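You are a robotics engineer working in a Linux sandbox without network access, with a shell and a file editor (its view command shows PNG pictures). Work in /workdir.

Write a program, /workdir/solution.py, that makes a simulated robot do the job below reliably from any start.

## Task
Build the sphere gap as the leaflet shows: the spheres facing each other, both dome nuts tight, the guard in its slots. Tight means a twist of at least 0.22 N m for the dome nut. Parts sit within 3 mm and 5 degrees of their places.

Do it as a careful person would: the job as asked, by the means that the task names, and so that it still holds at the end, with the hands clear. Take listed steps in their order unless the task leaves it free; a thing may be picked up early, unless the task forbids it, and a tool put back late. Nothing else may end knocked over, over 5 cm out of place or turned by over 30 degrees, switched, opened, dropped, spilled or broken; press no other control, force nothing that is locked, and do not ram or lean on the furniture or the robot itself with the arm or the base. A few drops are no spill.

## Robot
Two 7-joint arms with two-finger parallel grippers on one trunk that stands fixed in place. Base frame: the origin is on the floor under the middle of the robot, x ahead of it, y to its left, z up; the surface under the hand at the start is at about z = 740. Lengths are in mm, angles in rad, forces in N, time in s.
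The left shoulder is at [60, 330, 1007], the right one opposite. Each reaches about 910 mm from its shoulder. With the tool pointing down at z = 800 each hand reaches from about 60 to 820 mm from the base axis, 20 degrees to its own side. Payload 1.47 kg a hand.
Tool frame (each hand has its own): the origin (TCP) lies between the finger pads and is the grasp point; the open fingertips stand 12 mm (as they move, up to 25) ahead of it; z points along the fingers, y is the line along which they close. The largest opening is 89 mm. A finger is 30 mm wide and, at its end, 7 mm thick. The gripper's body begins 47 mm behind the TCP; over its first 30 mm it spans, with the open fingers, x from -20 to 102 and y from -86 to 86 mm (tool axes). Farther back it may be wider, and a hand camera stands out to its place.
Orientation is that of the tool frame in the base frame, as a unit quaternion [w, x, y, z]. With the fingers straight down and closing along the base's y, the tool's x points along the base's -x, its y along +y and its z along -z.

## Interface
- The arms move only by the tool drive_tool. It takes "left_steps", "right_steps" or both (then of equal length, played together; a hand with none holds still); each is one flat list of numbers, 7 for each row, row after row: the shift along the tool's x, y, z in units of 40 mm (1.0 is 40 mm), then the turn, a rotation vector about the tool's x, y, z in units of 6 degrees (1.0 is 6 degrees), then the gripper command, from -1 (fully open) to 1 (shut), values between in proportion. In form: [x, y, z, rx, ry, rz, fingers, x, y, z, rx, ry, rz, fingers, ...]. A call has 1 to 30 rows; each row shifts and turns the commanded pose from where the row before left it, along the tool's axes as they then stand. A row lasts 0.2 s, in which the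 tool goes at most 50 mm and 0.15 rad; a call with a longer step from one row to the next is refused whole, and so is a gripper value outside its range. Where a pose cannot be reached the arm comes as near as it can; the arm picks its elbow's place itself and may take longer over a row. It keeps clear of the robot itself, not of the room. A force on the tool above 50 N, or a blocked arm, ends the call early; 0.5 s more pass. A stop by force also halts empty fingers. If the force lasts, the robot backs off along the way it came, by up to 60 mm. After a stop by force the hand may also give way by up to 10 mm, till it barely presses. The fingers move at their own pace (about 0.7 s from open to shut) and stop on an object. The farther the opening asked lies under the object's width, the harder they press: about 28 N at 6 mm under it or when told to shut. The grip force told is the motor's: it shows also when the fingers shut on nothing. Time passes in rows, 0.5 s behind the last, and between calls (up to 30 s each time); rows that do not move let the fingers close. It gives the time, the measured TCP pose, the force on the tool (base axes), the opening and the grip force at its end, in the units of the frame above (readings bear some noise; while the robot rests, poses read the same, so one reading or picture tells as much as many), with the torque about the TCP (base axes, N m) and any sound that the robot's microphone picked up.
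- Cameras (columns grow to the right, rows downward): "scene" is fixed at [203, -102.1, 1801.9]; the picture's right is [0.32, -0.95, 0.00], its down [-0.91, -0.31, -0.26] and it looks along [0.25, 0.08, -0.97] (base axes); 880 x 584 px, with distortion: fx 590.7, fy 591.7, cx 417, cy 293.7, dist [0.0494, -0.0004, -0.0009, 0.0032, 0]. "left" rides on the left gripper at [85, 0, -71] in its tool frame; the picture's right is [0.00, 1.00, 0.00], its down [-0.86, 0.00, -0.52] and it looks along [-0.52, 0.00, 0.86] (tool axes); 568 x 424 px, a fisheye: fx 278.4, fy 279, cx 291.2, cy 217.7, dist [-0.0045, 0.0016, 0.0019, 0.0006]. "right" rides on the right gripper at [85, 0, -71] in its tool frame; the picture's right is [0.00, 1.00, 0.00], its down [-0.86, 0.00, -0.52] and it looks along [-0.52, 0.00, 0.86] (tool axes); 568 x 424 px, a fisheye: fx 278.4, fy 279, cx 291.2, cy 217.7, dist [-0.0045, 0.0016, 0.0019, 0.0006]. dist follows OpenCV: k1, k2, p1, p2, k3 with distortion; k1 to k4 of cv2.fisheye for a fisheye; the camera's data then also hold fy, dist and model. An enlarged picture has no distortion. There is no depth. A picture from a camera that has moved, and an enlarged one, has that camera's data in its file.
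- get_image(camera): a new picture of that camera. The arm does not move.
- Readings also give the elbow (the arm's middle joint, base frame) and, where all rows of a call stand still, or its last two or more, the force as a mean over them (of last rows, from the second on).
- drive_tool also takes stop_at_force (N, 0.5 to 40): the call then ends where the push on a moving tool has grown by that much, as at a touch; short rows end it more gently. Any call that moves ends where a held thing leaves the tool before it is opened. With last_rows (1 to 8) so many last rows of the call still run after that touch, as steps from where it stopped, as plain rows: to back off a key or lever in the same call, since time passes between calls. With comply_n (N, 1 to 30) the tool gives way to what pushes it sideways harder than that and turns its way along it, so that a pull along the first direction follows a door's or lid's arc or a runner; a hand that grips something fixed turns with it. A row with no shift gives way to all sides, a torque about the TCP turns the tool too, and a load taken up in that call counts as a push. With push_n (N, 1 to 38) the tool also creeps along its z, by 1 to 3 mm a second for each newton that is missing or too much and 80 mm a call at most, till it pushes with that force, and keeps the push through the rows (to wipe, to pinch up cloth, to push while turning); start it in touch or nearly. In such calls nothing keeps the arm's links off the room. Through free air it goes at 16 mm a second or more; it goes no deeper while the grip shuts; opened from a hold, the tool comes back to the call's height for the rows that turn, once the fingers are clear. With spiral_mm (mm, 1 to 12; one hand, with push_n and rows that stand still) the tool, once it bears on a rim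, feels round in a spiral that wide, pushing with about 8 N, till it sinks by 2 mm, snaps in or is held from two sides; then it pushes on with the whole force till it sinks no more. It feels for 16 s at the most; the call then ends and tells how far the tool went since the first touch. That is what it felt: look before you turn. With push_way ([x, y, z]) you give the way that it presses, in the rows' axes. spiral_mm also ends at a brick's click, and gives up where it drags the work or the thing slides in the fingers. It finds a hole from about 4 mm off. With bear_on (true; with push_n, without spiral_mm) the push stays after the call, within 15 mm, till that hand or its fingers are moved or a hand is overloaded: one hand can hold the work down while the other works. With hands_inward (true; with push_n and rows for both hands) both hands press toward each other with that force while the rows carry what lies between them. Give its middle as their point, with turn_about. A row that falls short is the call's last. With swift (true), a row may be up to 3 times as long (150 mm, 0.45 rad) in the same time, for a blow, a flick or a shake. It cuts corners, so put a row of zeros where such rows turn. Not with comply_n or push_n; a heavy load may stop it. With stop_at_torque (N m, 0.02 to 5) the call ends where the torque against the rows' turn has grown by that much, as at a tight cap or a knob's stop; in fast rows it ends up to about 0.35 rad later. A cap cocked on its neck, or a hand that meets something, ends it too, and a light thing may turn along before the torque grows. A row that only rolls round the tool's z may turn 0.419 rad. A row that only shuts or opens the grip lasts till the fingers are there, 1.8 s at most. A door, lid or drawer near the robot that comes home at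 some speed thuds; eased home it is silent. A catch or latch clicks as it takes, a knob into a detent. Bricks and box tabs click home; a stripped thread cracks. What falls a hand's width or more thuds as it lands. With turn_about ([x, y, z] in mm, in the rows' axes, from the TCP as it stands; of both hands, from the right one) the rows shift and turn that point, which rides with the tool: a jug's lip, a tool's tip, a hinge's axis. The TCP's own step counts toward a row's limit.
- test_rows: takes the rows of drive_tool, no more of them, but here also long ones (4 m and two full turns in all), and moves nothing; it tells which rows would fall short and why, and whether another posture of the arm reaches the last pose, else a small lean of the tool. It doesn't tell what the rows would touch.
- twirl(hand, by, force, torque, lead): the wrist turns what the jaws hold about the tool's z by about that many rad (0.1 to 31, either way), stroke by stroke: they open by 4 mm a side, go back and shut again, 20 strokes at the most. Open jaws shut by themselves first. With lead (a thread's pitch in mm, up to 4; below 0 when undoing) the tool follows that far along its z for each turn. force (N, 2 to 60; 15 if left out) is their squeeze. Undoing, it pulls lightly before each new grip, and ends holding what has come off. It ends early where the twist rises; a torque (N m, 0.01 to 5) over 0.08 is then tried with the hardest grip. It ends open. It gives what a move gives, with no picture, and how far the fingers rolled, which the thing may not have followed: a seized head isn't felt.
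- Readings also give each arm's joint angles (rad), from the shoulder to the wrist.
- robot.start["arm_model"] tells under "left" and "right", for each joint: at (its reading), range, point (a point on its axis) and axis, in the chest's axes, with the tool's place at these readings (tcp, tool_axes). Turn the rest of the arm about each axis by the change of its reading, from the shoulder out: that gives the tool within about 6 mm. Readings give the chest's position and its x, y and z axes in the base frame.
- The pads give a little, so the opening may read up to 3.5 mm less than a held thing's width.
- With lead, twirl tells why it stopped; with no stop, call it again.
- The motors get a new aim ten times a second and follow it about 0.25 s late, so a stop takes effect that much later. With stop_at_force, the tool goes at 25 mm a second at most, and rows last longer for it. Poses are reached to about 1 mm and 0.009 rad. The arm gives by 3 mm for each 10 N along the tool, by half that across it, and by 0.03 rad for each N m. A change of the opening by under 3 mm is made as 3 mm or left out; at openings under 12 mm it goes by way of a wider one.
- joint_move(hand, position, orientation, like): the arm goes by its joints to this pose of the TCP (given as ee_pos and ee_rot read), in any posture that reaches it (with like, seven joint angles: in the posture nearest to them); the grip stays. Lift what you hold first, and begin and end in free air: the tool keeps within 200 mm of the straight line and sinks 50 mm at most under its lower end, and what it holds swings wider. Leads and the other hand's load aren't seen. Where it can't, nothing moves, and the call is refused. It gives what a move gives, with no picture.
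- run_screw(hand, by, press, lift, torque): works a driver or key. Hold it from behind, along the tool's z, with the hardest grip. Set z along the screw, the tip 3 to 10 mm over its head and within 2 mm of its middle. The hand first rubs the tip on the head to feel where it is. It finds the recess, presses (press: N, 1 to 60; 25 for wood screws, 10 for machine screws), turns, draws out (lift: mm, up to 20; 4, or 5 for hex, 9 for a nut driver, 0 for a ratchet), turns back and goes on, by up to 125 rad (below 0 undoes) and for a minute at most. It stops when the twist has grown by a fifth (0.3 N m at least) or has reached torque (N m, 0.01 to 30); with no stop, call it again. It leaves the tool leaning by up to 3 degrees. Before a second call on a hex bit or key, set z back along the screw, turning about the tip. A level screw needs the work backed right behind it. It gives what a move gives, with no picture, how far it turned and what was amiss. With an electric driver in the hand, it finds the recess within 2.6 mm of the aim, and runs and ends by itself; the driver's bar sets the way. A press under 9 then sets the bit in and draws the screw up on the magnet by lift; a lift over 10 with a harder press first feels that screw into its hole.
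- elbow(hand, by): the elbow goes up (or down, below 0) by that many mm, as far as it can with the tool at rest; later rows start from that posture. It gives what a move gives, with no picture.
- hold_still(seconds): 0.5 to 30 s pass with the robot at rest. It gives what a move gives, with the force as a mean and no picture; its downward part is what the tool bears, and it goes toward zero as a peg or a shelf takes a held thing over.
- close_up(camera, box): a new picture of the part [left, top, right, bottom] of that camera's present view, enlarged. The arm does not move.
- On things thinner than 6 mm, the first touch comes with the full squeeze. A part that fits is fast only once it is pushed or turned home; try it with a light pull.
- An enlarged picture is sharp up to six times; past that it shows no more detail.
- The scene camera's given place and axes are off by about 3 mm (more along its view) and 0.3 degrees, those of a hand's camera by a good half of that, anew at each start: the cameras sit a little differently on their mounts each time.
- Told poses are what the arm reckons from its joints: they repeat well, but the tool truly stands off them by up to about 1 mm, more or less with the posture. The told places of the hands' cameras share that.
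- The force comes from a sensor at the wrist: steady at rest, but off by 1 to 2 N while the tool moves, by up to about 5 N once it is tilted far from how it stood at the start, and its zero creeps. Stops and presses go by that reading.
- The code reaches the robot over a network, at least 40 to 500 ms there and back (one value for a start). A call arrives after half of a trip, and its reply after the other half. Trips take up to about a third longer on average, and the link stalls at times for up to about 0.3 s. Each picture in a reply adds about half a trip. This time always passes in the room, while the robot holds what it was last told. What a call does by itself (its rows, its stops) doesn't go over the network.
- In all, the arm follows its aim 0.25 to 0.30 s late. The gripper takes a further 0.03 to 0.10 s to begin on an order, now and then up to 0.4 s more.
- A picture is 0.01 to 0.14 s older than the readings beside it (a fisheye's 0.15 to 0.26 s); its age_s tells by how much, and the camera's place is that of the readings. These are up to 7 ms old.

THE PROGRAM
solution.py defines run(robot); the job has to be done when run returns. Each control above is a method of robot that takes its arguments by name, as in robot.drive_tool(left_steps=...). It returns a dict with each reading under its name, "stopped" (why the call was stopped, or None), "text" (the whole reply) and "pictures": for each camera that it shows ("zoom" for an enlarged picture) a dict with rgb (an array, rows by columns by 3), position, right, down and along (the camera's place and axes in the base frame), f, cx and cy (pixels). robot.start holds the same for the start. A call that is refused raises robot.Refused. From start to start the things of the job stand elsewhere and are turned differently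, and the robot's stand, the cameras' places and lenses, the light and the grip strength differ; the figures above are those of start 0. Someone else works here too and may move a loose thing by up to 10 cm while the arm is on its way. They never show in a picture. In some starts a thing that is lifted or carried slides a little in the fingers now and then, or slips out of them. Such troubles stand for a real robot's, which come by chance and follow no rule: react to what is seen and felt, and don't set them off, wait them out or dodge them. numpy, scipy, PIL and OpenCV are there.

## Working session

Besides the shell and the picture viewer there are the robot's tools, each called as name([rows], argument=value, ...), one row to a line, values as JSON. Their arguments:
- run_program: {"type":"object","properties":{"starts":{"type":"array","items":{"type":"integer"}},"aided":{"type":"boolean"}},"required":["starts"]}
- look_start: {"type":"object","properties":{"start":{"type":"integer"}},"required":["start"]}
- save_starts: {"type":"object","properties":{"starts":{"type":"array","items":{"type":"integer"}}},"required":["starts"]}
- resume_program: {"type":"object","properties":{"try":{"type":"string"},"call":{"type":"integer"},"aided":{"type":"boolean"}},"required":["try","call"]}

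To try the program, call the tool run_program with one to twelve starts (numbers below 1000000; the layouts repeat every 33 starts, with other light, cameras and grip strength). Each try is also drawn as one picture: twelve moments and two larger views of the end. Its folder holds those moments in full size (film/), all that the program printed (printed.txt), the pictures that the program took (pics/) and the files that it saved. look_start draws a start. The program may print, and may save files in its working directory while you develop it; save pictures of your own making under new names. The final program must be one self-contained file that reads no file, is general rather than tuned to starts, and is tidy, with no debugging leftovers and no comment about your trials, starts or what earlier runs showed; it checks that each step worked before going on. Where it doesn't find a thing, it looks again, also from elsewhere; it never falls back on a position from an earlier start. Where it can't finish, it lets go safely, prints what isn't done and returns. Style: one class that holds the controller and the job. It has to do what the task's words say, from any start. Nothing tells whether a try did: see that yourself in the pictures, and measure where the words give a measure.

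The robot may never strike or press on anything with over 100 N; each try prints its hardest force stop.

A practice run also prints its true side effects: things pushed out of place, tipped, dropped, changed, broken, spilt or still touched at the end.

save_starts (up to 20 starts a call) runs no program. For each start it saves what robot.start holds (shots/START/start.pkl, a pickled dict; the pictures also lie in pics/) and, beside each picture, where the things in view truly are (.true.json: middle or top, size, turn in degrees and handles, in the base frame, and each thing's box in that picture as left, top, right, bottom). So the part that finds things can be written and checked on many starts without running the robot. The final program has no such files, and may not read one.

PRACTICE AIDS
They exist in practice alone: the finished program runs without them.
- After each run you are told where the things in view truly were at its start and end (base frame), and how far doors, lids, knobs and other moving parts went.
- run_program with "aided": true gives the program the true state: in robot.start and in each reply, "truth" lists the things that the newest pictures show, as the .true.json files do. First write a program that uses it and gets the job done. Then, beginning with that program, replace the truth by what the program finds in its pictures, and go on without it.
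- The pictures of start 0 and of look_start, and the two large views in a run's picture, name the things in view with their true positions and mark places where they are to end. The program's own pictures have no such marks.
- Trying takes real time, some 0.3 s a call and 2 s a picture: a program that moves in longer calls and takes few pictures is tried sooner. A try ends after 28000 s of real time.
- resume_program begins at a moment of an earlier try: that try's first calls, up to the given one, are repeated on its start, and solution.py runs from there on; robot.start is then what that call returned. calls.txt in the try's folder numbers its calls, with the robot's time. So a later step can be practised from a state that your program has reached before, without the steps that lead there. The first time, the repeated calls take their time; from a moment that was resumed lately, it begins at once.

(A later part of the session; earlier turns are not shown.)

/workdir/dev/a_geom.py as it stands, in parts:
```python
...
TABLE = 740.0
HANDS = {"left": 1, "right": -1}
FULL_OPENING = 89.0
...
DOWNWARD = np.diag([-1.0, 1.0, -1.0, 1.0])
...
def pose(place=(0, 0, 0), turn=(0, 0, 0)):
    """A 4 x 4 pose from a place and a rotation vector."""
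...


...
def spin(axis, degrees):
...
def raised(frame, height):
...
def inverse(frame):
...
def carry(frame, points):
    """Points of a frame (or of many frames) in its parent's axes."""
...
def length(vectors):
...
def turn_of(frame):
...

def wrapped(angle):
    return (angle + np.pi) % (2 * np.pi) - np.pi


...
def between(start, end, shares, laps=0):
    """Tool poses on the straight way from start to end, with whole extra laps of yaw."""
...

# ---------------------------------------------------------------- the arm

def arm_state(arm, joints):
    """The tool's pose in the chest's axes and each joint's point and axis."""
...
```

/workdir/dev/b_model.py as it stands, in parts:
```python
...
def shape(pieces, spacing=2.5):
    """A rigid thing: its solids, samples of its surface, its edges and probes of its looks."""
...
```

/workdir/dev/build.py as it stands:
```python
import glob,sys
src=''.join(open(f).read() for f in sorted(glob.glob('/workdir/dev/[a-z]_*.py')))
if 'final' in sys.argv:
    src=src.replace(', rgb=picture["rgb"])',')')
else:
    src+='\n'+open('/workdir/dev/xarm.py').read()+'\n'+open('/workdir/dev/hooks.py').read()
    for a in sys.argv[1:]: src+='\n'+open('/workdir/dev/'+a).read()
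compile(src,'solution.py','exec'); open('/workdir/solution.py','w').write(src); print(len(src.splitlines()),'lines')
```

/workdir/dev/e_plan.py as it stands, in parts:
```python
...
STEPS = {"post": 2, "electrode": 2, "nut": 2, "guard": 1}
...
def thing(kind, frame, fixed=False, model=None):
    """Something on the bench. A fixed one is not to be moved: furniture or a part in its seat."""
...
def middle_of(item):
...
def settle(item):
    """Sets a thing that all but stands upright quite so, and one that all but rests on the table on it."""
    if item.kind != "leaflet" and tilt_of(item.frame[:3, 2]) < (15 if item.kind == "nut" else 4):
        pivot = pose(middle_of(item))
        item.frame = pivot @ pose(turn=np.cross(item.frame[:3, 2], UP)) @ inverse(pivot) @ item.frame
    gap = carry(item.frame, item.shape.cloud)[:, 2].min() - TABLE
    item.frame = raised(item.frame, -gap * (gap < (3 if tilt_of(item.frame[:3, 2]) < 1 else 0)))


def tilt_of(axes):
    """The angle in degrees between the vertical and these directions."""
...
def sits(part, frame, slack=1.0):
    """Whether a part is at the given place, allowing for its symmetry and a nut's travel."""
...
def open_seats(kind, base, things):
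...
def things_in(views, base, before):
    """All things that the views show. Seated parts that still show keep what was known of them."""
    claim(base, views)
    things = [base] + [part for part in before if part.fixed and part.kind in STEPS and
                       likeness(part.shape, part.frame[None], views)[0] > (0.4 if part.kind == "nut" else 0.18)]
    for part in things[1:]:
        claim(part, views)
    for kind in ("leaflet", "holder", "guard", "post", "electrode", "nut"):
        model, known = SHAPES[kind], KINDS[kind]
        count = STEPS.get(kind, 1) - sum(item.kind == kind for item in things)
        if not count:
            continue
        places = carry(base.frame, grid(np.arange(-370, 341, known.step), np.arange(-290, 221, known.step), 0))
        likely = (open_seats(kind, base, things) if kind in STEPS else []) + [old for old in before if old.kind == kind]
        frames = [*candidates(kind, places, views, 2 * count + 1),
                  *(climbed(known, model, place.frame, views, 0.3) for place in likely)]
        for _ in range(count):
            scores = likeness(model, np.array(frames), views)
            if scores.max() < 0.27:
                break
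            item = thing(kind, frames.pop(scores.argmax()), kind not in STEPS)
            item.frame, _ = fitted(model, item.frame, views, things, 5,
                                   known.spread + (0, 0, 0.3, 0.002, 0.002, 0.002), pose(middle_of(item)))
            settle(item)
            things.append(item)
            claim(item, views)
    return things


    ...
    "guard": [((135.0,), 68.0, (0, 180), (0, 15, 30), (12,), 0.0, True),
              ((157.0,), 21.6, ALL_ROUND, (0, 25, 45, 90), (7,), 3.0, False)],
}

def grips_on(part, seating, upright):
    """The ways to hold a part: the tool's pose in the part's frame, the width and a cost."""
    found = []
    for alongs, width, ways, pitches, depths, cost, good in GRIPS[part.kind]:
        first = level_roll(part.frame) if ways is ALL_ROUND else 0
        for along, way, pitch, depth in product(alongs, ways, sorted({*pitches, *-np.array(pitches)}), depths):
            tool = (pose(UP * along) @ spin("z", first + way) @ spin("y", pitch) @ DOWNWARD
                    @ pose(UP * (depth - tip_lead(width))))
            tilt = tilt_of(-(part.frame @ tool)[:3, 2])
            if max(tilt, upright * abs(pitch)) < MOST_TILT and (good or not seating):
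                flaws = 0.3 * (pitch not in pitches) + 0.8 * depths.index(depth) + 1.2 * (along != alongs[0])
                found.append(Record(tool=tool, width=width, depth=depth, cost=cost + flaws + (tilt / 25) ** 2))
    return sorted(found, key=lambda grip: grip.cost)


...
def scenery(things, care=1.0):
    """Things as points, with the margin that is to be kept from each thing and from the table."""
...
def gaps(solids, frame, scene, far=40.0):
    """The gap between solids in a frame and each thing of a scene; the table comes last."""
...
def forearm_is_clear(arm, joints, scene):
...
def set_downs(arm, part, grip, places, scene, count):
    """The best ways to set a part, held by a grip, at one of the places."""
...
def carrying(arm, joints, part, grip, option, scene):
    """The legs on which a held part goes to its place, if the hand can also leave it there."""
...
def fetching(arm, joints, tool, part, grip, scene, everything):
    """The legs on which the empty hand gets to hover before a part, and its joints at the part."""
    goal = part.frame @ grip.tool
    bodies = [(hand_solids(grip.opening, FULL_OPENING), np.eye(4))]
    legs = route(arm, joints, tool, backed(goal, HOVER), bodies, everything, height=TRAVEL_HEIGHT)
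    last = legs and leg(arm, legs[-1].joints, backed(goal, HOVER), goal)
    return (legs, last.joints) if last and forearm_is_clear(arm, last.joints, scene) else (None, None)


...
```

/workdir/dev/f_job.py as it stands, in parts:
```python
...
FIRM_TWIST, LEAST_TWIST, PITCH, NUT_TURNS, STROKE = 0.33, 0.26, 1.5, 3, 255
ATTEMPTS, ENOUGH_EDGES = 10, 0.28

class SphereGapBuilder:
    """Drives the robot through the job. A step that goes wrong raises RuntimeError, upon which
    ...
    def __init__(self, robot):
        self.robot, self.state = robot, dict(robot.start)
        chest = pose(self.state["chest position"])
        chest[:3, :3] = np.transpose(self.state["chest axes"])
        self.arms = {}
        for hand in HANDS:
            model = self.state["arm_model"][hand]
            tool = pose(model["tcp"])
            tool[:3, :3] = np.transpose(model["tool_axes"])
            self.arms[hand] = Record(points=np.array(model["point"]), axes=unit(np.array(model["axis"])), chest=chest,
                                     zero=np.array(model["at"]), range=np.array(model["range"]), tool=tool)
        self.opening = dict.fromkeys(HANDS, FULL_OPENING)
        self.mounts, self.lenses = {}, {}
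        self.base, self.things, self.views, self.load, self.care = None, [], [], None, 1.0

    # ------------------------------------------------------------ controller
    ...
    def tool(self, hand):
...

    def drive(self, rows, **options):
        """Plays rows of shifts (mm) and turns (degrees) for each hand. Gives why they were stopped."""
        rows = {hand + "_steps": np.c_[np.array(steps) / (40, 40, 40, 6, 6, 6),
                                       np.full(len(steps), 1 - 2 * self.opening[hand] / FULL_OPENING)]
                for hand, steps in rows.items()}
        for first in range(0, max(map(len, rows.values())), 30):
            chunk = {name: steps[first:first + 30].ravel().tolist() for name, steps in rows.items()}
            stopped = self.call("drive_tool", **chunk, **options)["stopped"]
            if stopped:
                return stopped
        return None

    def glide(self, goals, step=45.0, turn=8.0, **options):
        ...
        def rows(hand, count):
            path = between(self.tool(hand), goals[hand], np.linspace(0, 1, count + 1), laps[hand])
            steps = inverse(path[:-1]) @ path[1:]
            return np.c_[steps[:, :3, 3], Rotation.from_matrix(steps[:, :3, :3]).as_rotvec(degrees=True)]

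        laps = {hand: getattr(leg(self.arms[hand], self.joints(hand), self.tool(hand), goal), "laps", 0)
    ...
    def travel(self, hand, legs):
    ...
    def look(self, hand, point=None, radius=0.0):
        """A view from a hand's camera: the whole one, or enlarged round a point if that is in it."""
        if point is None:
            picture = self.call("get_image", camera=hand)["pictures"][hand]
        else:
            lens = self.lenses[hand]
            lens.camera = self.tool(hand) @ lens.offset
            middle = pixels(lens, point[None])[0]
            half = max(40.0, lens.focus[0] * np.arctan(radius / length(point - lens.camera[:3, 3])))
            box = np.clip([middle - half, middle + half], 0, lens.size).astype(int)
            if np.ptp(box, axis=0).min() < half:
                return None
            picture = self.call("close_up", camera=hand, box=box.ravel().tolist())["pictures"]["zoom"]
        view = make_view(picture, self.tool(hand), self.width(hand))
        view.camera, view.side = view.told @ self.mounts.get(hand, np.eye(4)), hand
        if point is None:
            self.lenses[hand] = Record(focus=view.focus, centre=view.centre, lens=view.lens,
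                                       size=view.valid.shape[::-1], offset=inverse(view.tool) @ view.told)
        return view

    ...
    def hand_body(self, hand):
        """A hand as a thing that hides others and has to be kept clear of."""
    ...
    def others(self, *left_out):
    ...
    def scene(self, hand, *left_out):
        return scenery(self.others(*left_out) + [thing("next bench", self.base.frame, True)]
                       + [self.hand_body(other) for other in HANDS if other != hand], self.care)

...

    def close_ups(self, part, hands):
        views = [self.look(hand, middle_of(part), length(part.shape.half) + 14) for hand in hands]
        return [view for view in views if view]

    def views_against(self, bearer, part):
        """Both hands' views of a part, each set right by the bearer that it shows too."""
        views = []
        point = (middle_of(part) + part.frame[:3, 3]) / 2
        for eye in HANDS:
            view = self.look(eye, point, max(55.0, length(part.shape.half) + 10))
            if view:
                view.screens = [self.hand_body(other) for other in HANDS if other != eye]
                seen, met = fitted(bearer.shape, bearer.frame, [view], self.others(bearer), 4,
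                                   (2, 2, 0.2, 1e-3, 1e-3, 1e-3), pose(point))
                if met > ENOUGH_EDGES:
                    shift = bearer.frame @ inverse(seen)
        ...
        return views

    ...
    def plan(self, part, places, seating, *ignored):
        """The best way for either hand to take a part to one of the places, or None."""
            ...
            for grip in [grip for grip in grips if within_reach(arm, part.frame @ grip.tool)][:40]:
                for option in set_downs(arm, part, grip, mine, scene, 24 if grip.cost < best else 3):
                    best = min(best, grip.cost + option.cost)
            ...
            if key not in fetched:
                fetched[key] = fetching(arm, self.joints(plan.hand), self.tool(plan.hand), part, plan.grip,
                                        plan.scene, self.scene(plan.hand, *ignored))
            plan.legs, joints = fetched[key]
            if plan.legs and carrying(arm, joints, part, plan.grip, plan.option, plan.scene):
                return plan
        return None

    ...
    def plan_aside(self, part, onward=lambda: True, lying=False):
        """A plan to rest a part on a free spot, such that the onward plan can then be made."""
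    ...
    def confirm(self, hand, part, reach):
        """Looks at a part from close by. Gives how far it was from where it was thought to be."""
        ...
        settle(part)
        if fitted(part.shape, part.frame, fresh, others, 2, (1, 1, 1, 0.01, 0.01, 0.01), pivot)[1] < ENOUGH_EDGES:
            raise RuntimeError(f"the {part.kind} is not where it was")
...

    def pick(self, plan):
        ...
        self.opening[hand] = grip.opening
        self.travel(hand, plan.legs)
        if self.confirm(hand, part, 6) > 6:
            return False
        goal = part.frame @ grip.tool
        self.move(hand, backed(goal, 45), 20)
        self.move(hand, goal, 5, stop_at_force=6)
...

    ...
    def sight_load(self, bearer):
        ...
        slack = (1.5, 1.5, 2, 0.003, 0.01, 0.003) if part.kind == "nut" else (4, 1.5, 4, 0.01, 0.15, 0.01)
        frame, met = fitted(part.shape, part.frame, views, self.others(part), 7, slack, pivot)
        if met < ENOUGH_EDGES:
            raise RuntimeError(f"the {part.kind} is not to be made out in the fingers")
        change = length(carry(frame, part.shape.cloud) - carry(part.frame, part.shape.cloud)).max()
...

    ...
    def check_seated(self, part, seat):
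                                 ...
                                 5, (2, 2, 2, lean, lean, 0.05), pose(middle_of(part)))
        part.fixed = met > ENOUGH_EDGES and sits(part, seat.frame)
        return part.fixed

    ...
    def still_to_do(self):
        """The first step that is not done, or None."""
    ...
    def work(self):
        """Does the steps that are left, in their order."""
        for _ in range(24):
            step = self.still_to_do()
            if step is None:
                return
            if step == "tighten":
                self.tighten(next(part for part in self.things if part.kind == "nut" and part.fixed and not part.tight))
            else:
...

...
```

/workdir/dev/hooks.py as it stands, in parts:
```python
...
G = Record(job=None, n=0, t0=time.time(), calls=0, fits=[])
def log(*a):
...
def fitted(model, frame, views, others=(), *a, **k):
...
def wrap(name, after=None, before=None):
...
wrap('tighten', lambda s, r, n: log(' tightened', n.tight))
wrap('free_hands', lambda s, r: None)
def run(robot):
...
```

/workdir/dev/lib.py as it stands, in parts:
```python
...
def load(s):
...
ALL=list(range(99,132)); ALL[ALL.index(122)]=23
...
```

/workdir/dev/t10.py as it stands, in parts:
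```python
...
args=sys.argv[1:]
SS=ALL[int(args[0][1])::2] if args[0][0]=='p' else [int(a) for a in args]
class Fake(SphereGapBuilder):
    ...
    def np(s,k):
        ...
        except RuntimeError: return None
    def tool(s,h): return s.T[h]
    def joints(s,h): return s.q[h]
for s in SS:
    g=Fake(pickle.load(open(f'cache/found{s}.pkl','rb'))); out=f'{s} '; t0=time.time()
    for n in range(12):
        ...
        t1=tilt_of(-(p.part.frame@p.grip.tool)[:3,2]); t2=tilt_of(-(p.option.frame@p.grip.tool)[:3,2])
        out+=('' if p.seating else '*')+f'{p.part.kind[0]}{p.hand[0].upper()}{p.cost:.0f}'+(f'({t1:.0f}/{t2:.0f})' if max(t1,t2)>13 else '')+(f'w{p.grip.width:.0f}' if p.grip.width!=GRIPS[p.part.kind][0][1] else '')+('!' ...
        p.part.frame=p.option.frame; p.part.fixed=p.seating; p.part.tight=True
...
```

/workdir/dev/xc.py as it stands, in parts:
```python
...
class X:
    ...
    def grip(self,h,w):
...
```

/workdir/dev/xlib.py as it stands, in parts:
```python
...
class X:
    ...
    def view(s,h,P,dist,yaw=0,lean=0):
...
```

View /workdir/pics/a.png

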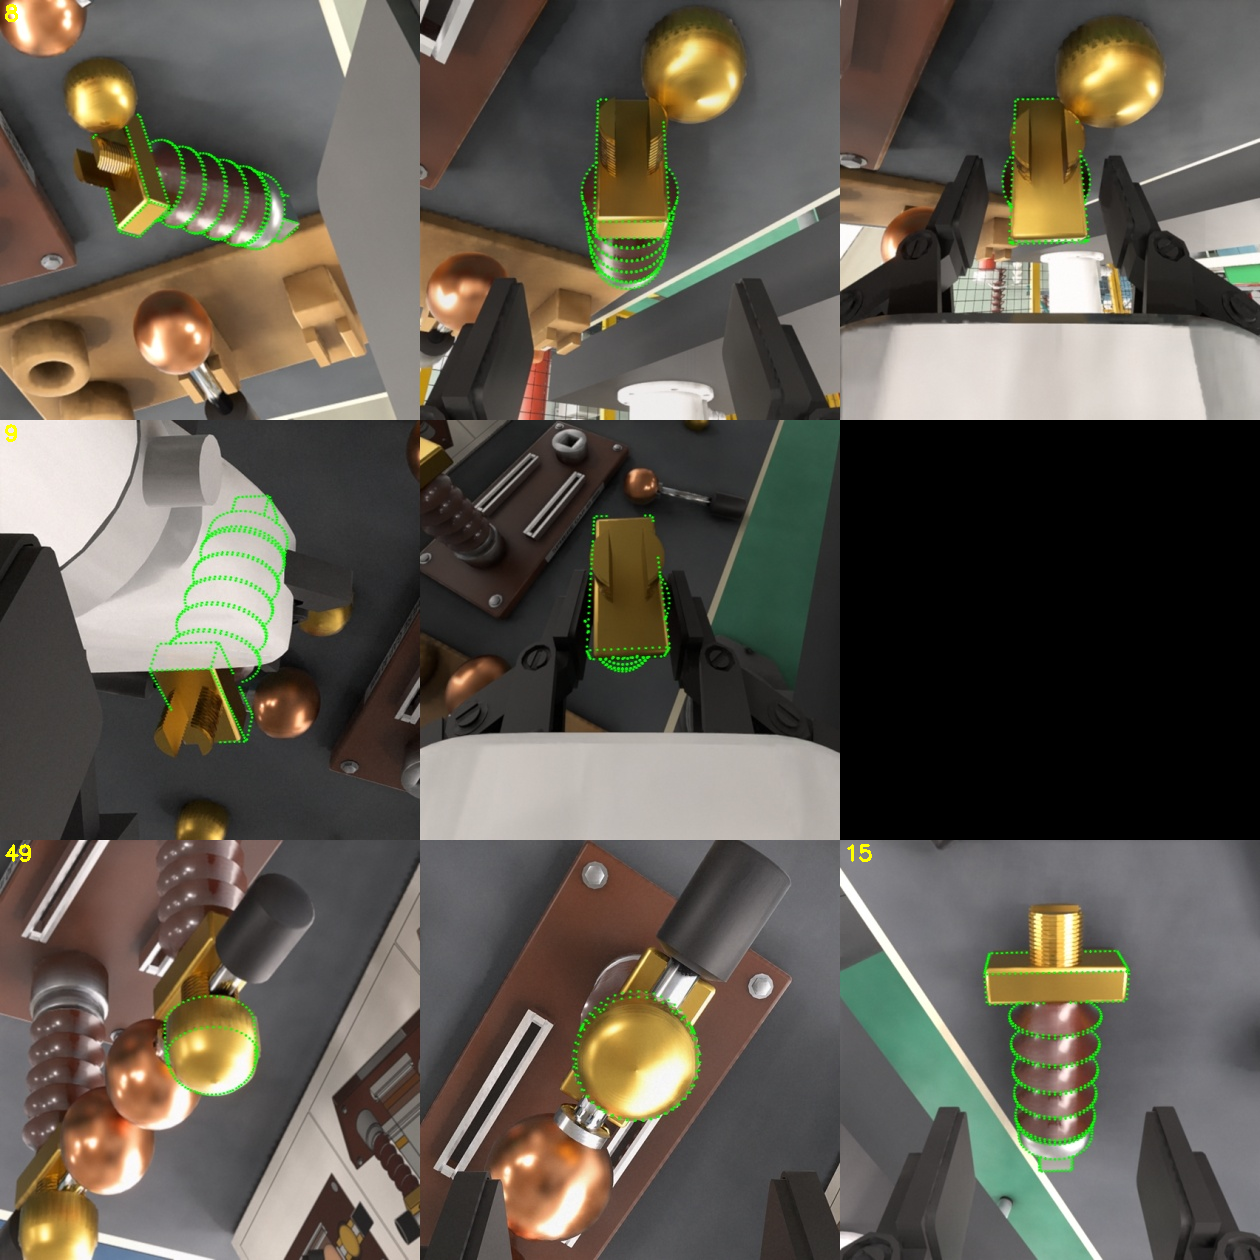

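```bash
cd /workdir; ls runs/020_start108/pics | sed -n '1,8p'; ls runs/020_start108/pics | grep png | tr '\n' ' ' | cut -c1-1500; echo; ls runs/020_start108/film; sed -n '163,167p' runs/020_start108/calls.txt
```

```text
000_left.json
000_left.png
000_right.json
000_right.png
000_scene.json
000_scene.png
002_left.json
002_left.png
000_left.png 000_right.png 000_scene.png 002_left.png 003_right.png 005_left.png 007_right.png 009_left.png 010_right.png 011_zoom.png 012_zoom.png 015_left.png 016_right.png 018_left.png 019_right.png 020_zoom.png 021_zoom.png 024_left.png 025_right.png 027_zoom.png 029_zoom.png 034_zoom.png 038_zoom.png 046_zoom.png 047_zoom.png 053_zoom.png 054_zoom.png 062_zoom.png 063_zoom.png 077_left.png 078_right.png 080_left.png 081_right.png 084_left.png 085_right.png 087_left.png 088_right.png 090_zoom.png 092_zoom.png 096_zoom.png 099_zoom.png 107_zoom.png 108_zoom.png 117_zoom.png 118_zoom.png 119_zoom.png 125_zoom.png 129_zoom.png 137_zoom.png 138_zoom.png 143_zoom.png 144_zoom.png 152_zoom.png 153_zoom.png 159_zoom.png 162_zoom.png 170_zoom.png 171_zoom.png 176_zoom.png 177_zoom.png 185_zoom.png 186_zoom.png 192_zoom.png 200_left.png 201_right.png 203_left.png 204_right.png 206_left.png 207_right.png 209_left.png 210_right.png 215_zoom.png 218_zoom.png 225_zoom.png 226_zoom.png 231_zoom.png 232_zoom.png 240_zoom.png 241_zoom.png 247_zoom.png 250_zoom.png 257_zoom.png 258_zoom.png 263_zoom.png 264_zoom.png 272_zoom.png 273_zoom.png 278_zoom.png 280_zoom.png 343_zoom.png 347_zoom.png 361_left.png 362_right.png 364_left.png 365_right.png 367_left.png 368_right.png 371_left.png 372_right.png 376_zoom.png 379_zoom.png 387_zoom.png 388_zoom.png 395_zoom.png 396_zoom.png 397_zoom.png 402_zoom.png 405_zoom.png 419_left.png 420_right.png 423_left.png 424_right.png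 426_left.png 427_right

00_0s.png
01_41s.png
02_76s.png
03_111s.png
04_161s.png
05_211s.png
06_281s.png
07_370s.png
08_464s.png
09_582s.png
10_731s.png
11_877s.png
163 284.3 s drive_tool
164 296.5 s drive_tool
165 297.9 s drive_tool
166 298.0 s close_up
167 299.1 s drive_tool
```

```bash
cd /workdir; python3 -c "
import cv2,numpy as np
f=['04_161s','05_211s','06_281s']
I=[cv2.imread(f'runs/020_start108/film/{x}.png') for x in f]; print(I[0].shape)
I+=[cv2.imread('runs/020_start108/pics/192_zoom.png')]
I=[cv2.resize(i,(760,int(760*i.shape[0]/i.shape[1])))[:505] for i in I]; I=[np.pad(i,((0,505-len(i)),(0,0),(0,0))) for i in I]
cv2.imwrite('pics/a.png',np.vstack([np.hstack(I[:2]),np.hstack(I[2:])]))"
```

```text
(400, 640, 3)
```

View /workdir/pics/a.png

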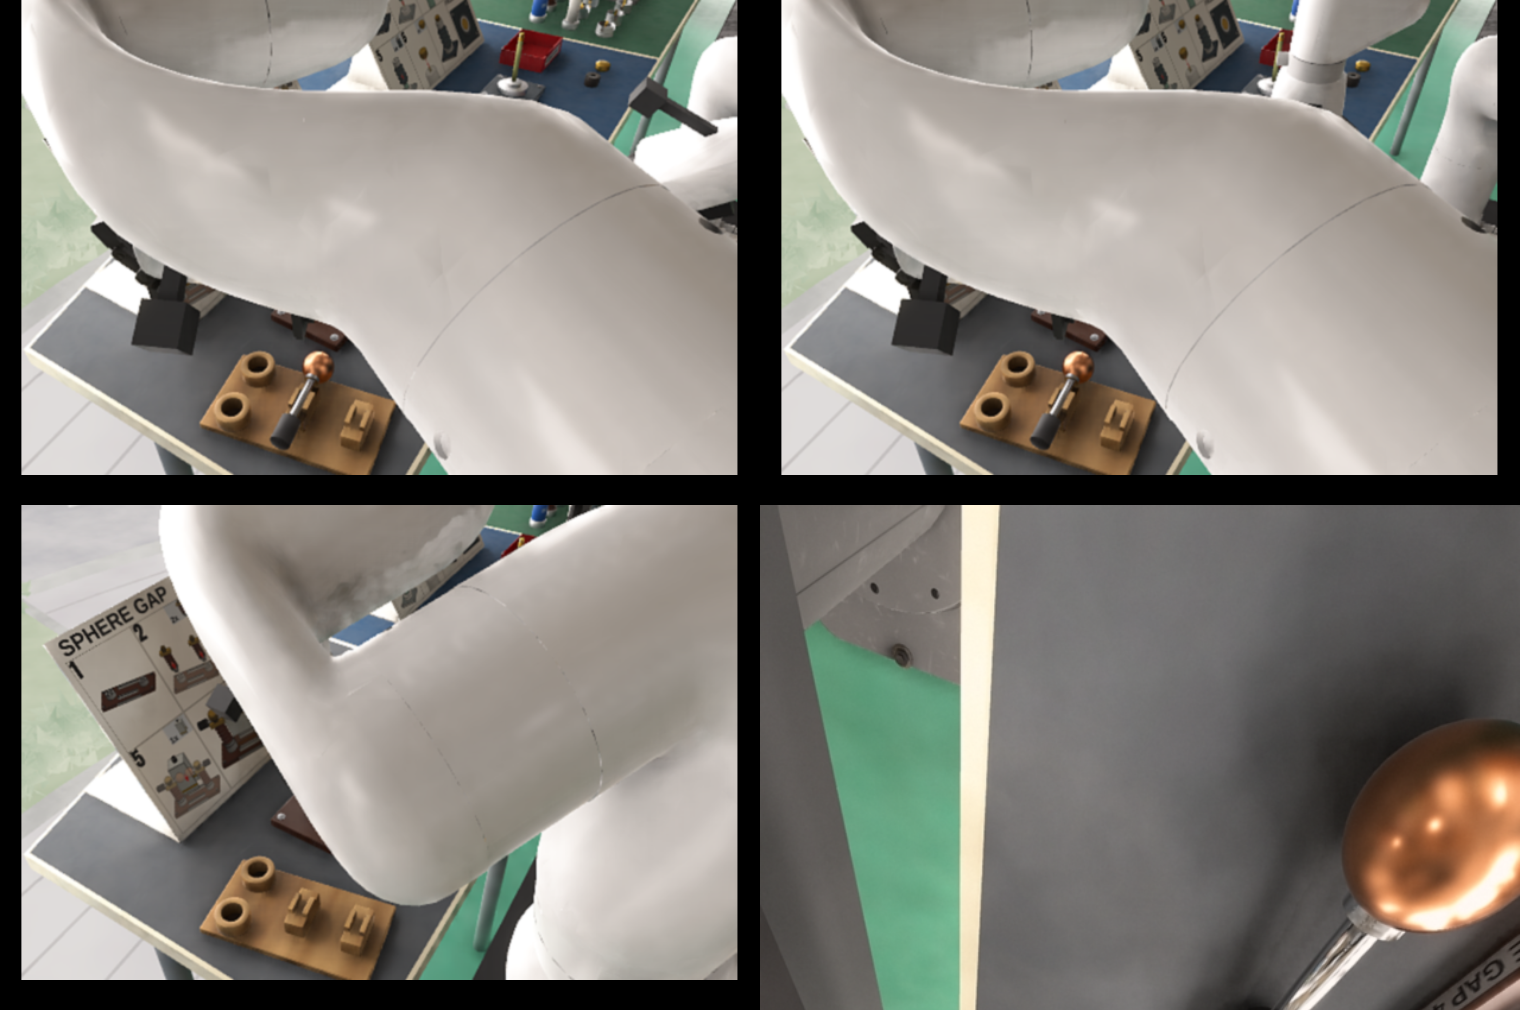

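```bash
cd /workdir/dev; cat > x8.py <<'E'
def run(robot):
    job = SphereGapBuilder(robot); G.job = job
    def test(hand, goals, n=4):
        path = np.concatenate([between(a, b, np.linspace(0, 1, n + 1))[1:] for a, b in zip([job.tool(hand)] + goals, goals)])
        path = np.r_[job.tool(hand)[None], path]
        steps = inverse(path[:-1]) @ path[1:]
        rows = np.c_[steps[:, :3, 3] / 40, Rotation.from_matrix(steps[:, :3, :3]).as_rotvec(degrees=True) / 6, -np.ones(len(steps))]
        t0 = time.time()
        try:
            r = robot.test_rows(**{hand + '_steps': rows.ravel().tolist()})
            print({k: v for k, v in r.items() if k not in ('truth', 'pictures')}, round(time.time() - t0, 1))
        except robot.Refused as e:
            print('refused', e)
    test('left', [pose((450, 200, 900)) @ spin('z', 60) @ DOWNWARD])
    test('left', [pose((450, 200, 1000)) @ DOWNWARD, pose((1200, 200, 900)) @ DOWNWARD])
    test('left', [pose((300, 100, 1000)) @ spin('z', 100) @ DOWNWARD, pose((165, -20, 830)) @ spin('y', -58) @ spin('z', -170) @ DOWNWARD])
E
python3 build.py x8.py
```

```text
1705 lines
```

run_program(starts=[108], aided=true)

```text
start 108: the program ran to its end; ended at 0 s after 3 calls; force stops 0; side effects: none; picture: runs/021_start108/film.png
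truly, at the start (base frame, mm): electrode post middle [523.0, 28.0, 802.0], turned -22.0 degrees; sphere electrode middle [276.0, 20.0, 757.0], turned 108.0 degrees; electrode post middle [261.0, -4.0, 775.0], turned 9.0 degrees; sphere electrode middle [367.0, 259.0, 777.0], turned -79.0 degrees; spark guard middle [316.0, -105.0, 824.0], turned 90.0 degrees; dome nut middle [453.0, -141.0, 752.0], turned -160.0 degrees; dome nut middle [451.0, -210.0, 752.0], turned 56.0 degrees; arrester housing middle [460.0, -370.0, 791.0], turned -90.0 degrees; leaflet middle [674.0, 40.0, 873.0], turned -90.0 degrees; varistor middle [340.0, -350.0, 751.0], turned -90.0 degrees; varistor middle [340.0, -420.0, 751.0], turned -90.0 degrees; electrode holder middle [371.0, 264.0, 760.0], turned -79.0 degrees; varistor middle [460.0, -470.0, 751.0], turned -90.0 degrees; varistor middle [340.0, -490.0, 751.0], turned -90.0 degrees
truly, at the end (base frame, mm): electrode post middle [523.0, 28.0, 802.0], turned -22.0 degrees; sphere electrode middle [276.0, 20.0, 757.0], turned 108.0 degrees; electrode post middle [261.0, -4.0, 775.0], turned 9.0 degrees; sphere electrode middle [367.0, 259.0, 777.0], turned -79.0 degrees; spark guard middle [316.0, -105.0, 824.0], turned 90.0 degrees; dome nut middle [453.0, -141.0, 752.0], turned -160.0 degrees; dome nut middle [451.0, -210.0, 752.0], turned 56.0 degrees; arrester housing middle [460.0, -370.0, 791.0], turned -90.0 degrees; leaflet middle [674.0, 40.0, 873.0], turned -90.0 degrees; varistor middle [340.0, -350.0, 751.0], turned -90.0 degrees; varistor middle [340.0, -420.0, 751.0], turned -90.0 degrees; electrode holder middle [371.0, 264.0, 760.0], turned -79.0 degrees; varistor middle [460.0, -470.0, 751.0], turned -90.0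 degrees; varistor middle [340.0, -490.0, 751.0], turned -90.0 degrees
{'stopped': None, 'text': 'every row is in reach', 'every row is in reach': ''} 0.1
{'stopped': None, 'text': 'left hand would fall short: row 6, 7, 8 (row 6: the arm is stretched; short by 84.0 mm and 0.0 rad; no clear posture reaches the last pose from here)', 'left hand would fall short': 'row 6, 7, 8 (row 6: the arm is stretched; short by 84.0 mm and 0.0 rad; no clear posture reaches the last pose from here)'} 0.5
{'stopped': None, 'text': "left hand would fall short: row 8 (row 8: the arm would meet the robot's body; short by 18.0 mm and 0.14 rad; no clear posture reaches the last pose from here; it does with the tool turned by [0.14, 0.052, 0.227] rad about the base axes)", 'left hand would fall short': "row 8 (row 8: the arm would meet the robot's body; short by 18.0 mm and 0.14 rad; no clear posture reaches the last pose from here; it does with the tool turned by [0.14, 0.052, 0.227] rad about the base axes)"} 0.7
```

```bash
cd /workdir/dev; python3 - <<'E'
def sub(f,*pairs):
    s=open(f).read()
    for a,b in zip(pairs[::2],pairs[1::2]):
        assert s.count(a)==1,(f,a,s.count(a))
        s=s.replace(a,b)
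    open(f,'w').write(s)
open('sub.py','w').write('''def sub(f,*pairs):
    s=open(f).read()
    for a,b in zip(pairs[::2],pairs[1::2]):
        assert s.count(a)==1,(f,a,s.count(a))
        s=s.replace(a,b)
    open(f,'w').write(s)
''')
sub('a_geom.py','''

# ---------------------------------------------------------------- the arm''','''

def rows_along(path):
    """The shifts (mm) and turns (degrees) in the tool's own axes that lead along a path."""
    steps = inverse(path[:-1]) @ path[1:]
    return np.c_[steps[:, :3, 3], Rotation.from_matrix(steps[:, :3, :3]).as_rotvec(degrees=True)]


# ---------------------------------------------------------------- the arm''')
sub('e_plan.py','''    """Sets a thing that all but stands upright quite so, and one that all but rests on the table on it."""''',
'''    """Sets a thing that all but stands upright quite so, and one that all but stands on the table on it."""''',
'''    gap = carry(item.frame, item.shape.cloud)[:, 2].min() - TABLE
    item.frame = raised(item.frame, -gap * (gap < (3 if tilt_of(item.frame[:3, 2]) < 1 else 0)))
''','''        if item.frame[2, 3] < TABLE + 3:
            item.frame[2, 3] = TABLE
''',
'''              ((157.0,), 21.6''','''              ((135.0,), 68.0, (0, 180), (45, 60), (12,), 1.0, False),
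              ((135.0,), 80.0, (90, 270), (45, 60, 30), (12,), 2.0, False),
              ((157.0,), 21.6''',
'''    return (legs, last.joints) if last and forearm_is_clear(arm, last.joints, scene) else (None, None)''',
'''    return legs + [last] if last and forearm_is_clear(arm, last.joints, scene) else None''',
'''    """The legs on which the empty hand gets to hover before a part, and its joints at the part."""''',
'''    """The legs on which the empty hand gets to hover before a part, and the last one in to it."""''',
'np.arange(-370, 341, known.step)','np.arange(-410, 361, known.step)')
sub('f_job.py',
'''    def drive(self, rows, **options):
        """Plays rows of shifts (mm) and turns (degrees) for each hand. Gives why they were stopped."""
        rows = {hand + "_steps": np.c_[np.array(steps) / (40, 40, 40, 6, 6, 6),
                                       np.full(len(steps), 1 - 2 * self.opening[hand] / FULL_OPENING)]
                for hand, steps in rows.items()}
        for first in range(0, max(map(len, rows.values())), 30):
            chunk = {name: steps[first:first + 30].ravel().tolist() for name, steps in rows.items()}
            stopped''','''    def flat(self, hand, rows):
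        """Rows of shifts (mm) and turns (degrees) as the robot takes them."""
        fingers = np.full(len(rows), 1 - 2 * self.opening[hand] / FULL_OPENING)
        return np.c_[np.array(rows) / (40, 40, 40, 6, 6, 6), fingers].ravel().tolist()

    def in_reach(self, hand, legs):
        """Asks the robot whether a hand can go these legs from where it is."""
        path = [way.path[round(quarter * (len(way.path) - 1) / 4)] for way in legs for quarter in range(1, 5)]
        try:
            reply = self.robot.test_rows(**{hand + "_steps": self.flat(hand, rows_along(np.array([self.tool(hand), *path])))})
        except self.robot.Refused:
            return False
        return "fall short" not in reply["text"]

    def drive(self, rows, **options):
        """Plays rows for each hand. Gives why they were stopped."""
        for first in range(0, max(map(len, rows.values())), 30):
            chunk = {hand + "_steps": self.flat(hand, steps[first:first + 30]) for hand, steps in rows.items()}
            stopped''',
'''            path = between(self.tool(hand), goals[hand], np.linspace(0, 1, count + 1), laps[hand])
            steps = inverse(path[:-1]) @ path[1:]
            return np.c_[steps[:, :3, 3], Rotation.from_matrix(steps[:, :3, :3]).as_rotvec(degrees=True)]
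''','''            return rows_along(between(self.tool(hand), goals[hand], np.linspace(0, 1, count + 1), laps[hand]))
''',
'''        view.camera, view.side = view.told @ self.mounts.get(hand, np.eye(4)), hand
''','''        view.camera, view.side = view.told @ self.mounts.get(hand, np.eye(4)), hand
        view.screens = [self.hand_body(other) for other in HANDS if other != hand]
''',
'''                view.screens = [self.hand_body(other) for other in HANDS if other != eye]
''','',
'''        self.base, self.things, self.views, self.load, self.care = None, [], [], None, 1.0
''','''        self.base, self.things, self.views = None, [], []
        self.load, self.care, self.tried = None, 1.0, []
''',
'''                for option in set_downs(arm, part, grip, mine, scene, 24''','''                grip.cost += 2.5 * sum(close_by(part.frame @ grip.tool, tool) for tool in self.tried)
                for option in set_downs(arm, part, grip, mine, scene, 24''',
'''            plan.legs, joints = fetched[key]
            if plan.legs and carrying(arm, joints, part, plan.grip, plan.option, plan.scene):
                return plan
''','''            plan.legs = fetched[key]
            onward = plan.legs and carrying(arm, plan.legs[-1].joints, part, plan.grip, plan.option, plan.scene)
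            if onward and self.in_reach(plan.hand, plan.legs + onward):
                return plan
''',
'''        self.travel(hand, plan.legs)
        if self.confirm(hand, part, 6) > 6:
            return False
        goal = part.frame @ grip.tool
''','''        self.travel(hand, plan.legs[:-1])
        if self.confirm(hand, part, 6) > 6:
            return False
        goal = part.frame @ grip.tool
        self.tried.append(goal)
''',
'''        frame, met = fitted(part.shape, part.frame, views, self.others(part), 7, slack, pivot)
        if met < ENOUGH_EDGES:
''','''        for chosen in (views, [view for view in views if view.side == hand]):
            frame, met = max((fitted(part.shape, raised(part.frame, -slid), chosen, self.others(part), 7, slack, pivot)
                              for slid in (0, 5, 10)), key=lambda trial: trial[1])
            if met > ENOUGH_EDGES:
                break
        else:
''',
'''sits(part, seat.frame)
        return''','''sits(part, seat.frame, 1.6 if part.kind == "nut" else 1)
        return''',
'''    def close_ups(self, part, hands):''','''    def glance(self):
        """Makes sure that the loose parts still are where they were."""
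        views = [self.look(hand) for hand in HANDS]
        for part in [item for item in self.things if not item.fixed]:
            if not self.shows(part, views, 3) and not self.shows(part, self.close_ups(part, HANDS), 3):
                raise RuntimeError(f"a {part.kind} has moved")

    def shows(self, part, views, reach):
        slack = (1, 1, 1, 0.01, 0.01, 0.01)
        return fitted(part.shape, part.frame, views, self.others(part), reach, slack, pose(middle_of(part)))[1] > ENOUGH_EDGES

    def close_ups(self, part, hands):''',
'''        if fitted(part.shape, part.frame, fresh, others, 2, (1, 1, 1, 0.01, 0.01, 0.01), pivot)[1] < ENOUGH_EDGES:''',
'''        if not self.shows(part, fresh, 2):''',
'''        for _ in range(24):
            step''','''        for number in range(24):
            step''',
'''                return
            if step == "tighten":''','''                return
            if number:
                self.glance()
            if step == "tighten":''',
'ATTEMPTS, ENOUGH_EDGES = 10','ATTEMPTS, ENOUGH_EDGES = 14')
sub('a_geom.py','''def wrapped(angle):''','''def close_by(one, other, shift=20.0, degrees=20.0):
    miss = inverse(one) @ other
    return length(miss[:3, 3]) < shift and length(turn_of(miss)) < np.radians(degrees)


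def wrapped(angle):''')
sub('t10.py','''    def tool(s,h)''','''    def in_reach(s,h,l): return True
    def tool(s,h)''')
sub('hooks.py',"wrap('free_hands'","""wrap('shows', lambda s, r, p, v, reach: reach == 3 and (G.glance.append('%s%s%.2f' % (p.kind[0], '' if v and v[0].lens else 'z', G.fits[-1][3]))))
G.glance = []
wrap('glance', lambda s, r: log(' glance', *G.glance), lambda s: G.glance.clear())
wrap('in_reach', lambda s, r, *a: r or log(' unreachable'))
wrap('free_hands'""")
E
cat > t18.py <<'E'
exec(open('t10.py').read().split('for s in SS:')[0].replace("SS=ALL[int(args[0][1])::2] if args[0][0]=='p' else [int(a) for a in args]",''))
what,seed0,n=args[0],int(args[1]),int(args[2])
def build_until(g,kind):
    for k,c in STEPS.items():
        for i in range(c):
            if k==kind and i==c-1-(g.first and c>1): return
            p=[t for t in g.things if t.kind==k and not t.fixed][0]; p.frame=open_seats(k,g.base,g.things)[0].frame; p.fixed=p.tight=True
RESTS={'post':[(85,0),(85,90),(88,40)],'guard':[(90,90),(90,0)],'nut':[(90,0),(100,0),(180,0)],'electrode':[(86,0)]}
for seed in range(seed0,seed0+n):
    R=np.random.default_rng(seed); s=ALL[R.integers(33)]; g=Fake(pickle.load(open(f'cache/found{s}.pkl','rb'))); g.first=R.random()<.5; build_until(g,what)
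    p=[t for t in g.things if t.kind==what and not t.fixed][0]; t,r=RESTS[what][R.integers(len(RESTS[what]))]; home=middle_of(p)
    sc=scenery(g.others(p)+[thing('next bench',g.base.frame,True)])
    while True:
        F=spin('z',R.uniform(0,360))@spin('y',t)@spin('z',r); F=pose(-carry(F,p.shape.middle[None])[0])@F
        F=pose((*(home[:2]+R.normal(size=2)*70),TABLE-carry(F,p.shape.skin)[:,2].min()))@F
        rel=carry(F,p.shape.middle[None])[0]-g.base.frame[:3,3]
        if gaps(p.shape.solids,F,sc)[:-1].min()>2 and -205<rel[0]<200 and abs(rel[1])<330: break
    p.frame=F; out=f'{seed} L{s} {what}{t}/{r} rel{rel[:2].round()} '; t0=time.time()
    for i in range(6):
        if g.still_to_do()!=what: break
        q=g.np(what)
        if q is None: out+='NO PLAN'; pickle.dump([(t.kind,t.frame,t.fixed) for t in g.things],open(f'cache/fail_{what}{seed}.pkl','wb')); break
        t1=tilt_of(-(q.part.frame@q.grip.tool)[:3,2]); t2=tilt_of(-(q.option.frame@q.grip.tool)[:3,2])
        out+=('' if q.seating else '*')+f'{q.part.kind[0]}{q.hand[0].upper()}{q.cost:.0f}'+(f'({t1:.0f}/{t2:.0f})' if max(t1,t2)>13 else '')+f'w{q.grip.width:.0f}'+('!' if g.care<1 else '')+' '
        q.part.frame=q.option.frame; q.part.fixed=q.seating; q.part.tight=True
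    print(out,'%.0fs'%(time.time()-t0),flush=True)
E
export OMP_NUM_THREADS=1 OPENBLAS_NUM_THREADS=1; (timeout 550 python3 t18.py post 0 16 > o0.txt 2>&1 &  (timeout 270 python3 t18.py guard 100 12; timeout 270 python3 t18.py nut 200 12) > o1.txt 2>&1; wait); cat o0.txt o1.txt
```

```text
0 L127 post85/90 rel[-117.   14.] pL0w24 pR9(40/45)w52  7s
1 L114 post85/90 rel[-201.  299.] *eL4(17/4)w10 NO PLAN 39s
2 L126 post85/0 rel[-162.  126.] pL0w24 pL7(40/45)w24  1s
3 L125 post85/0 rel[-136.   98.] *eR3(16/4)w24 pL1w24 *eL5w24 pR8(40/45)w24  26s
4 L23 post88/40 rel[140. 182.] *pL8(15/15)w38 *pR11(33/60)w38 pR1w24  9s
5 L121 post88/40 rel[ 94. -56.] *eL7w10! *pR14(28/60)w38 pR0w24  23s
6 L113 post85/90 rel[-117.  299.] *eL6w10 *eR7(19/4)w24 pL1w24 *pL19(29/60)w38 pL1w24  20s
7 L130 post85/90 rel[ 79. 239.] *pL15(25/60)w38 pL1w24  7s
8 L23 post85/0 rel[ 92. 256.] *pL12(25/60)w38 pR0w24  5s
9 L112 post88/40 rel[ 47. 180.] pL0w24 *pL16(32/60)w38 pL1w24  9s
10 L124 post88/40 rel[-185.  196.] *eL10w10 pR0w24 *pR15(43/45)w38 pR1w24  35s
11 L103 post85/0 rel[-117.   68.] pL11(55/30)w24 pL1w24  12s
12 L119 post85/0 rel[108. -39.] *eL4(14/11)w24 *pR14(28/60)w38! pR0w24  20s
13 L128 post88/40 rel[186. 287.] NO PLAN 19s
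14 L103 post88/40 rel[-198.  130.] pL0w24 *pL11(43/45)w38 pL1w24  20s
15 L129 post88/40 rel[113. 177.] *pL14(35/33)w38 *pL10(30/60)w38 pL0w24  10s
100 L124 guard90/0 rel[ -38. -269.] NO PLAN 1s
101 L109 guard90/0 rel[  39. -210.] *gR10(30/60)w68 gR1w68  1s
102 L113 guard90/90 rel[-141. -271.] NO PLAN 1s
103 L117 guard90/90 rel[ -53. -270.] NO PLAN 1s
104 L23 guard90/0 rel[ -18. -248.] NO PLAN 1s
105 L108 guard90/0 rel[-128. -161.] NO PLAN 1s
106 L117 guard90/0 rel[ -23. -240.] NO PLAN 1s
107 L102 guard90/0 rel[ 138. -306.] NO PLAN 1s
108 L99 guard90/0 rel[-146. -231.] NO PLAN 1s
109 L117 guard90/0 rel[ -92. -175.] *gR10(30/60)w68 gR1w68  1s
110 L118 guard90/0 rel[ -71. -257.] NO PLAN 1s
111 L114 guard90/90 rel[ -57. -275.] NO PLAN 2s
200 L100 nut100/0 rel[ 115. -194.] NO PLAN 2s
201 L108 nut180/0 rel[  -9. -237.] NO PLAN 1s
202 L105 nut100/0 rel[ 161. -213.] nR1w33 NO PLAN 5s
203 L109 nut180/0 rel[ 109. -250.] nR1w33 NO PLAN 4s
204 L123 nut100/0 rel[  13. -155.] NO PLAN 2s
205 L116 nut180/0 rel[-85.   8.] nR3w33 NO PLAN 3s
206 L116 nut180/0 rel[-87. -35.] nR3w33 NO PLAN 3s
207 L102 nut90/0 rel[-159. -318.] nR3(15/15)w33 NO PLAN 16s
208 L128 nut180/0 rel[134. -42.] NO PLAN 1s
209 L23 nut90/0 rel[-110. -317.] NO PLAN 16s
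210 L107 nut180/0 rel[ 125. -286.] NO PLAN 1s
211 L104 nut100/0 rel[ -55. -179.] nR6(15/15)w33 NO PLAN 28s
```

```bash
cd /workdir/dev; cat > t19.py <<'E'
exec(open('t10.py').read().split('for s in SS:')[0].replace("SS=ALL[int(args[0][1])::2] if args[0][0]=='p' else [int(a) for a in args]",''))
from collections import Counter
C=Counter()
def count(name):
    f=globals()[name]
    def g(*a,**k):
        r=f(*a,**k); C[name]+=1; C[name+'_ok']+=(len(r) if name in('picks','set_downs','parking','grips_on') else bool(r)); return r
    globals()[name]=g
for n in ('grips_on','picks','set_downs','fetching','carrying','parking','forearm_is_clear','route'): count(n)
for a in args:
    T=pickle.load(open(f'cache/fail_{a}.pkl','rb')); g=Fake([(k,F) for k,F,x in T]); what=a.rstrip('0123456789')
    for t,(k,F,x) in zip(g.things,T): t.fixed=x; t.tight=True; t.frame=F
    p=[t for t in g.things if t.kind==what and not t.fixed and tilt_of(t.frame[:3,2])>20][0]
    for lying in (False,True):
        C.clear(); r=g.plan_aside(p,lying=lying); print(a,lying,bool(r),dict(C))
E
timeout 500 python3 t19.py guard100 guard102 guard104 guard105 nut200 nut201 nut204 nut209 post13 post1
```

```text
guard100 False False {}
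guard100 True False {}
guard102 False False {}
guard102 True False {}
guard104 False False {}
guard104 True False {}
guard105 False False {}
guard105 True False {}
nut200 False False {}
nut200 True False {}
nut201 False False {}
nut201 True False {}
nut204 False False {}
nut204 True False {}
nut209 False False {}
nut209 True True {}
post13 False False {}
post13 True True {}
post1 False False {}
post1 True True {}
```

```bash
cd /workdir/dev; sed -i 's/globals()\[name\]/lib.__dict__[name]/g; s/^from collections import Counter/from collections import Counter; import lib/' t19.py; timeout 500 python3 t19.py guard100 guard102 guard104 guard105 nut200 nut201 nut204 nut209 post13 post1 | sed "s/'//g"
```

```text
guard100 False False {parking: 1, parking_ok: 102, grips_on: 1, grips_on_ok: 20, picks: 1, picks_ok: 0}
guard100 True False {parking: 1, parking_ok: 41, grips_on: 1, grips_on_ok: 38, picks: 1, picks_ok: 0}
guard102 False False {parking: 1, parking_ok: 112, grips_on: 1, grips_on_ok: 20, picks: 1, picks_ok: 0}
guard102 True False {parking: 1, parking_ok: 33, grips_on: 1, grips_on_ok: 38, picks: 1, picks_ok: 0}
guard104 False False {parking: 1, parking_ok: 88, grips_on: 1, grips_on_ok: 20, picks: 1, picks_ok: 0}
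guard104 True False {parking: 1, parking_ok: 29, grips_on: 1, grips_on_ok: 38, picks: 1, picks_ok: 0}
guard105 False False {parking: 1, parking_ok: 82, grips_on: 2, grips_on_ok: 40, picks: 2, picks_ok: 0}
guard105 True False {parking: 1, parking_ok: 27, grips_on: 2, grips_on_ok: 76, picks: 2, picks_ok: 0}
nut200 False False {parking: 1, parking_ok: 216, grips_on: 2, grips_on_ok: 20, picks: 2, picks_ok: 0}
nut200 True False {parking: 1, parking_ok: 211, grips_on: 2, grips_on_ok: 92, picks: 2, picks_ok: 0}
nut201 False False {parking: 1, parking_ok: 198, grips_on: 1, grips_on_ok: 0, picks: 1, picks_ok: 0}
nut201 True False {parking: 1, parking_ok: 224, grips_on: 1, grips_on_ok: 48, picks: 1, picks_ok: 0}
nut204 False False {parking: 1, parking_ok: 252, grips_on: 2, grips_on_ok: 20, picks: 2, picks_ok: 0}
nut204 True False {parking: 1, parking_ok: 252, grips_on: 2, grips_on_ok: 92, picks: 2, picks_ok: 0}
nut209 False False {parking: 1, parking_ok: 252, grips_on: 1, grips_on_ok: 26, picks: 1, picks_ok: 0}
nut209 True True {parking: 1, parking_ok: 243, grips_on: 1, grips_on_ok: 58, picks: 1, picks_ok: 1, set_downs: 1, set_downs_ok: 4, route: 2, route_ok: 2, forearm_is_clear: 2, forearm_is_clear_ok: 2, fetching: 1, fetching_ok: 1, carrying: 1, carrying_ok: 1}
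post13 False False {parking: 1, parking_ok: 112, grips_on: 1, grips_on_ok: 174, picks: 1, picks_ok: 6, set_downs: 4, set_downs_ok: 8, route: 2, route_ok: 0, fetching: 2, fetching_ok: 0}
post13 True True {parking: 1, parking_ok: 17, grips_on: 1, grips_on_ok: 366, picks: 1, picks_ok: 74, set_downs: 40, set_downs_ok: 138, route: 2, route_ok: 2, forearm_is_clear: 2, forearm_is_clear_ok: 2, fetching: 1, fetching_ok: 1, carrying: 1, carrying_ok: 1}
post1 False False {parking: 1, parking_ok: 94, grips_on: 1, grips_on_ok: 200, picks: 1, picks_ok: 26, set_downs: 26, set_downs_ok: 84, route: 25, route_ok: 3, fetching: 21, fetching_ok: 1, forearm_is_clear: 1, forearm_is_clear_ok: 1, carrying: 4, carrying_ok: 0}
post1 True True {parking: 1, parking_ok: 22, grips_on: 1, grips_on_ok: 392, picks: 1, picks_ok: 75, set_downs: 40, set_downs_ok: 132, route: 23, route_ok: 8, forearm_is_clear: 6, forearm_is_clear_ok: 6, fetching: 9, fetching_ok: 5, carrying: 14, carrying_ok: 1}
```

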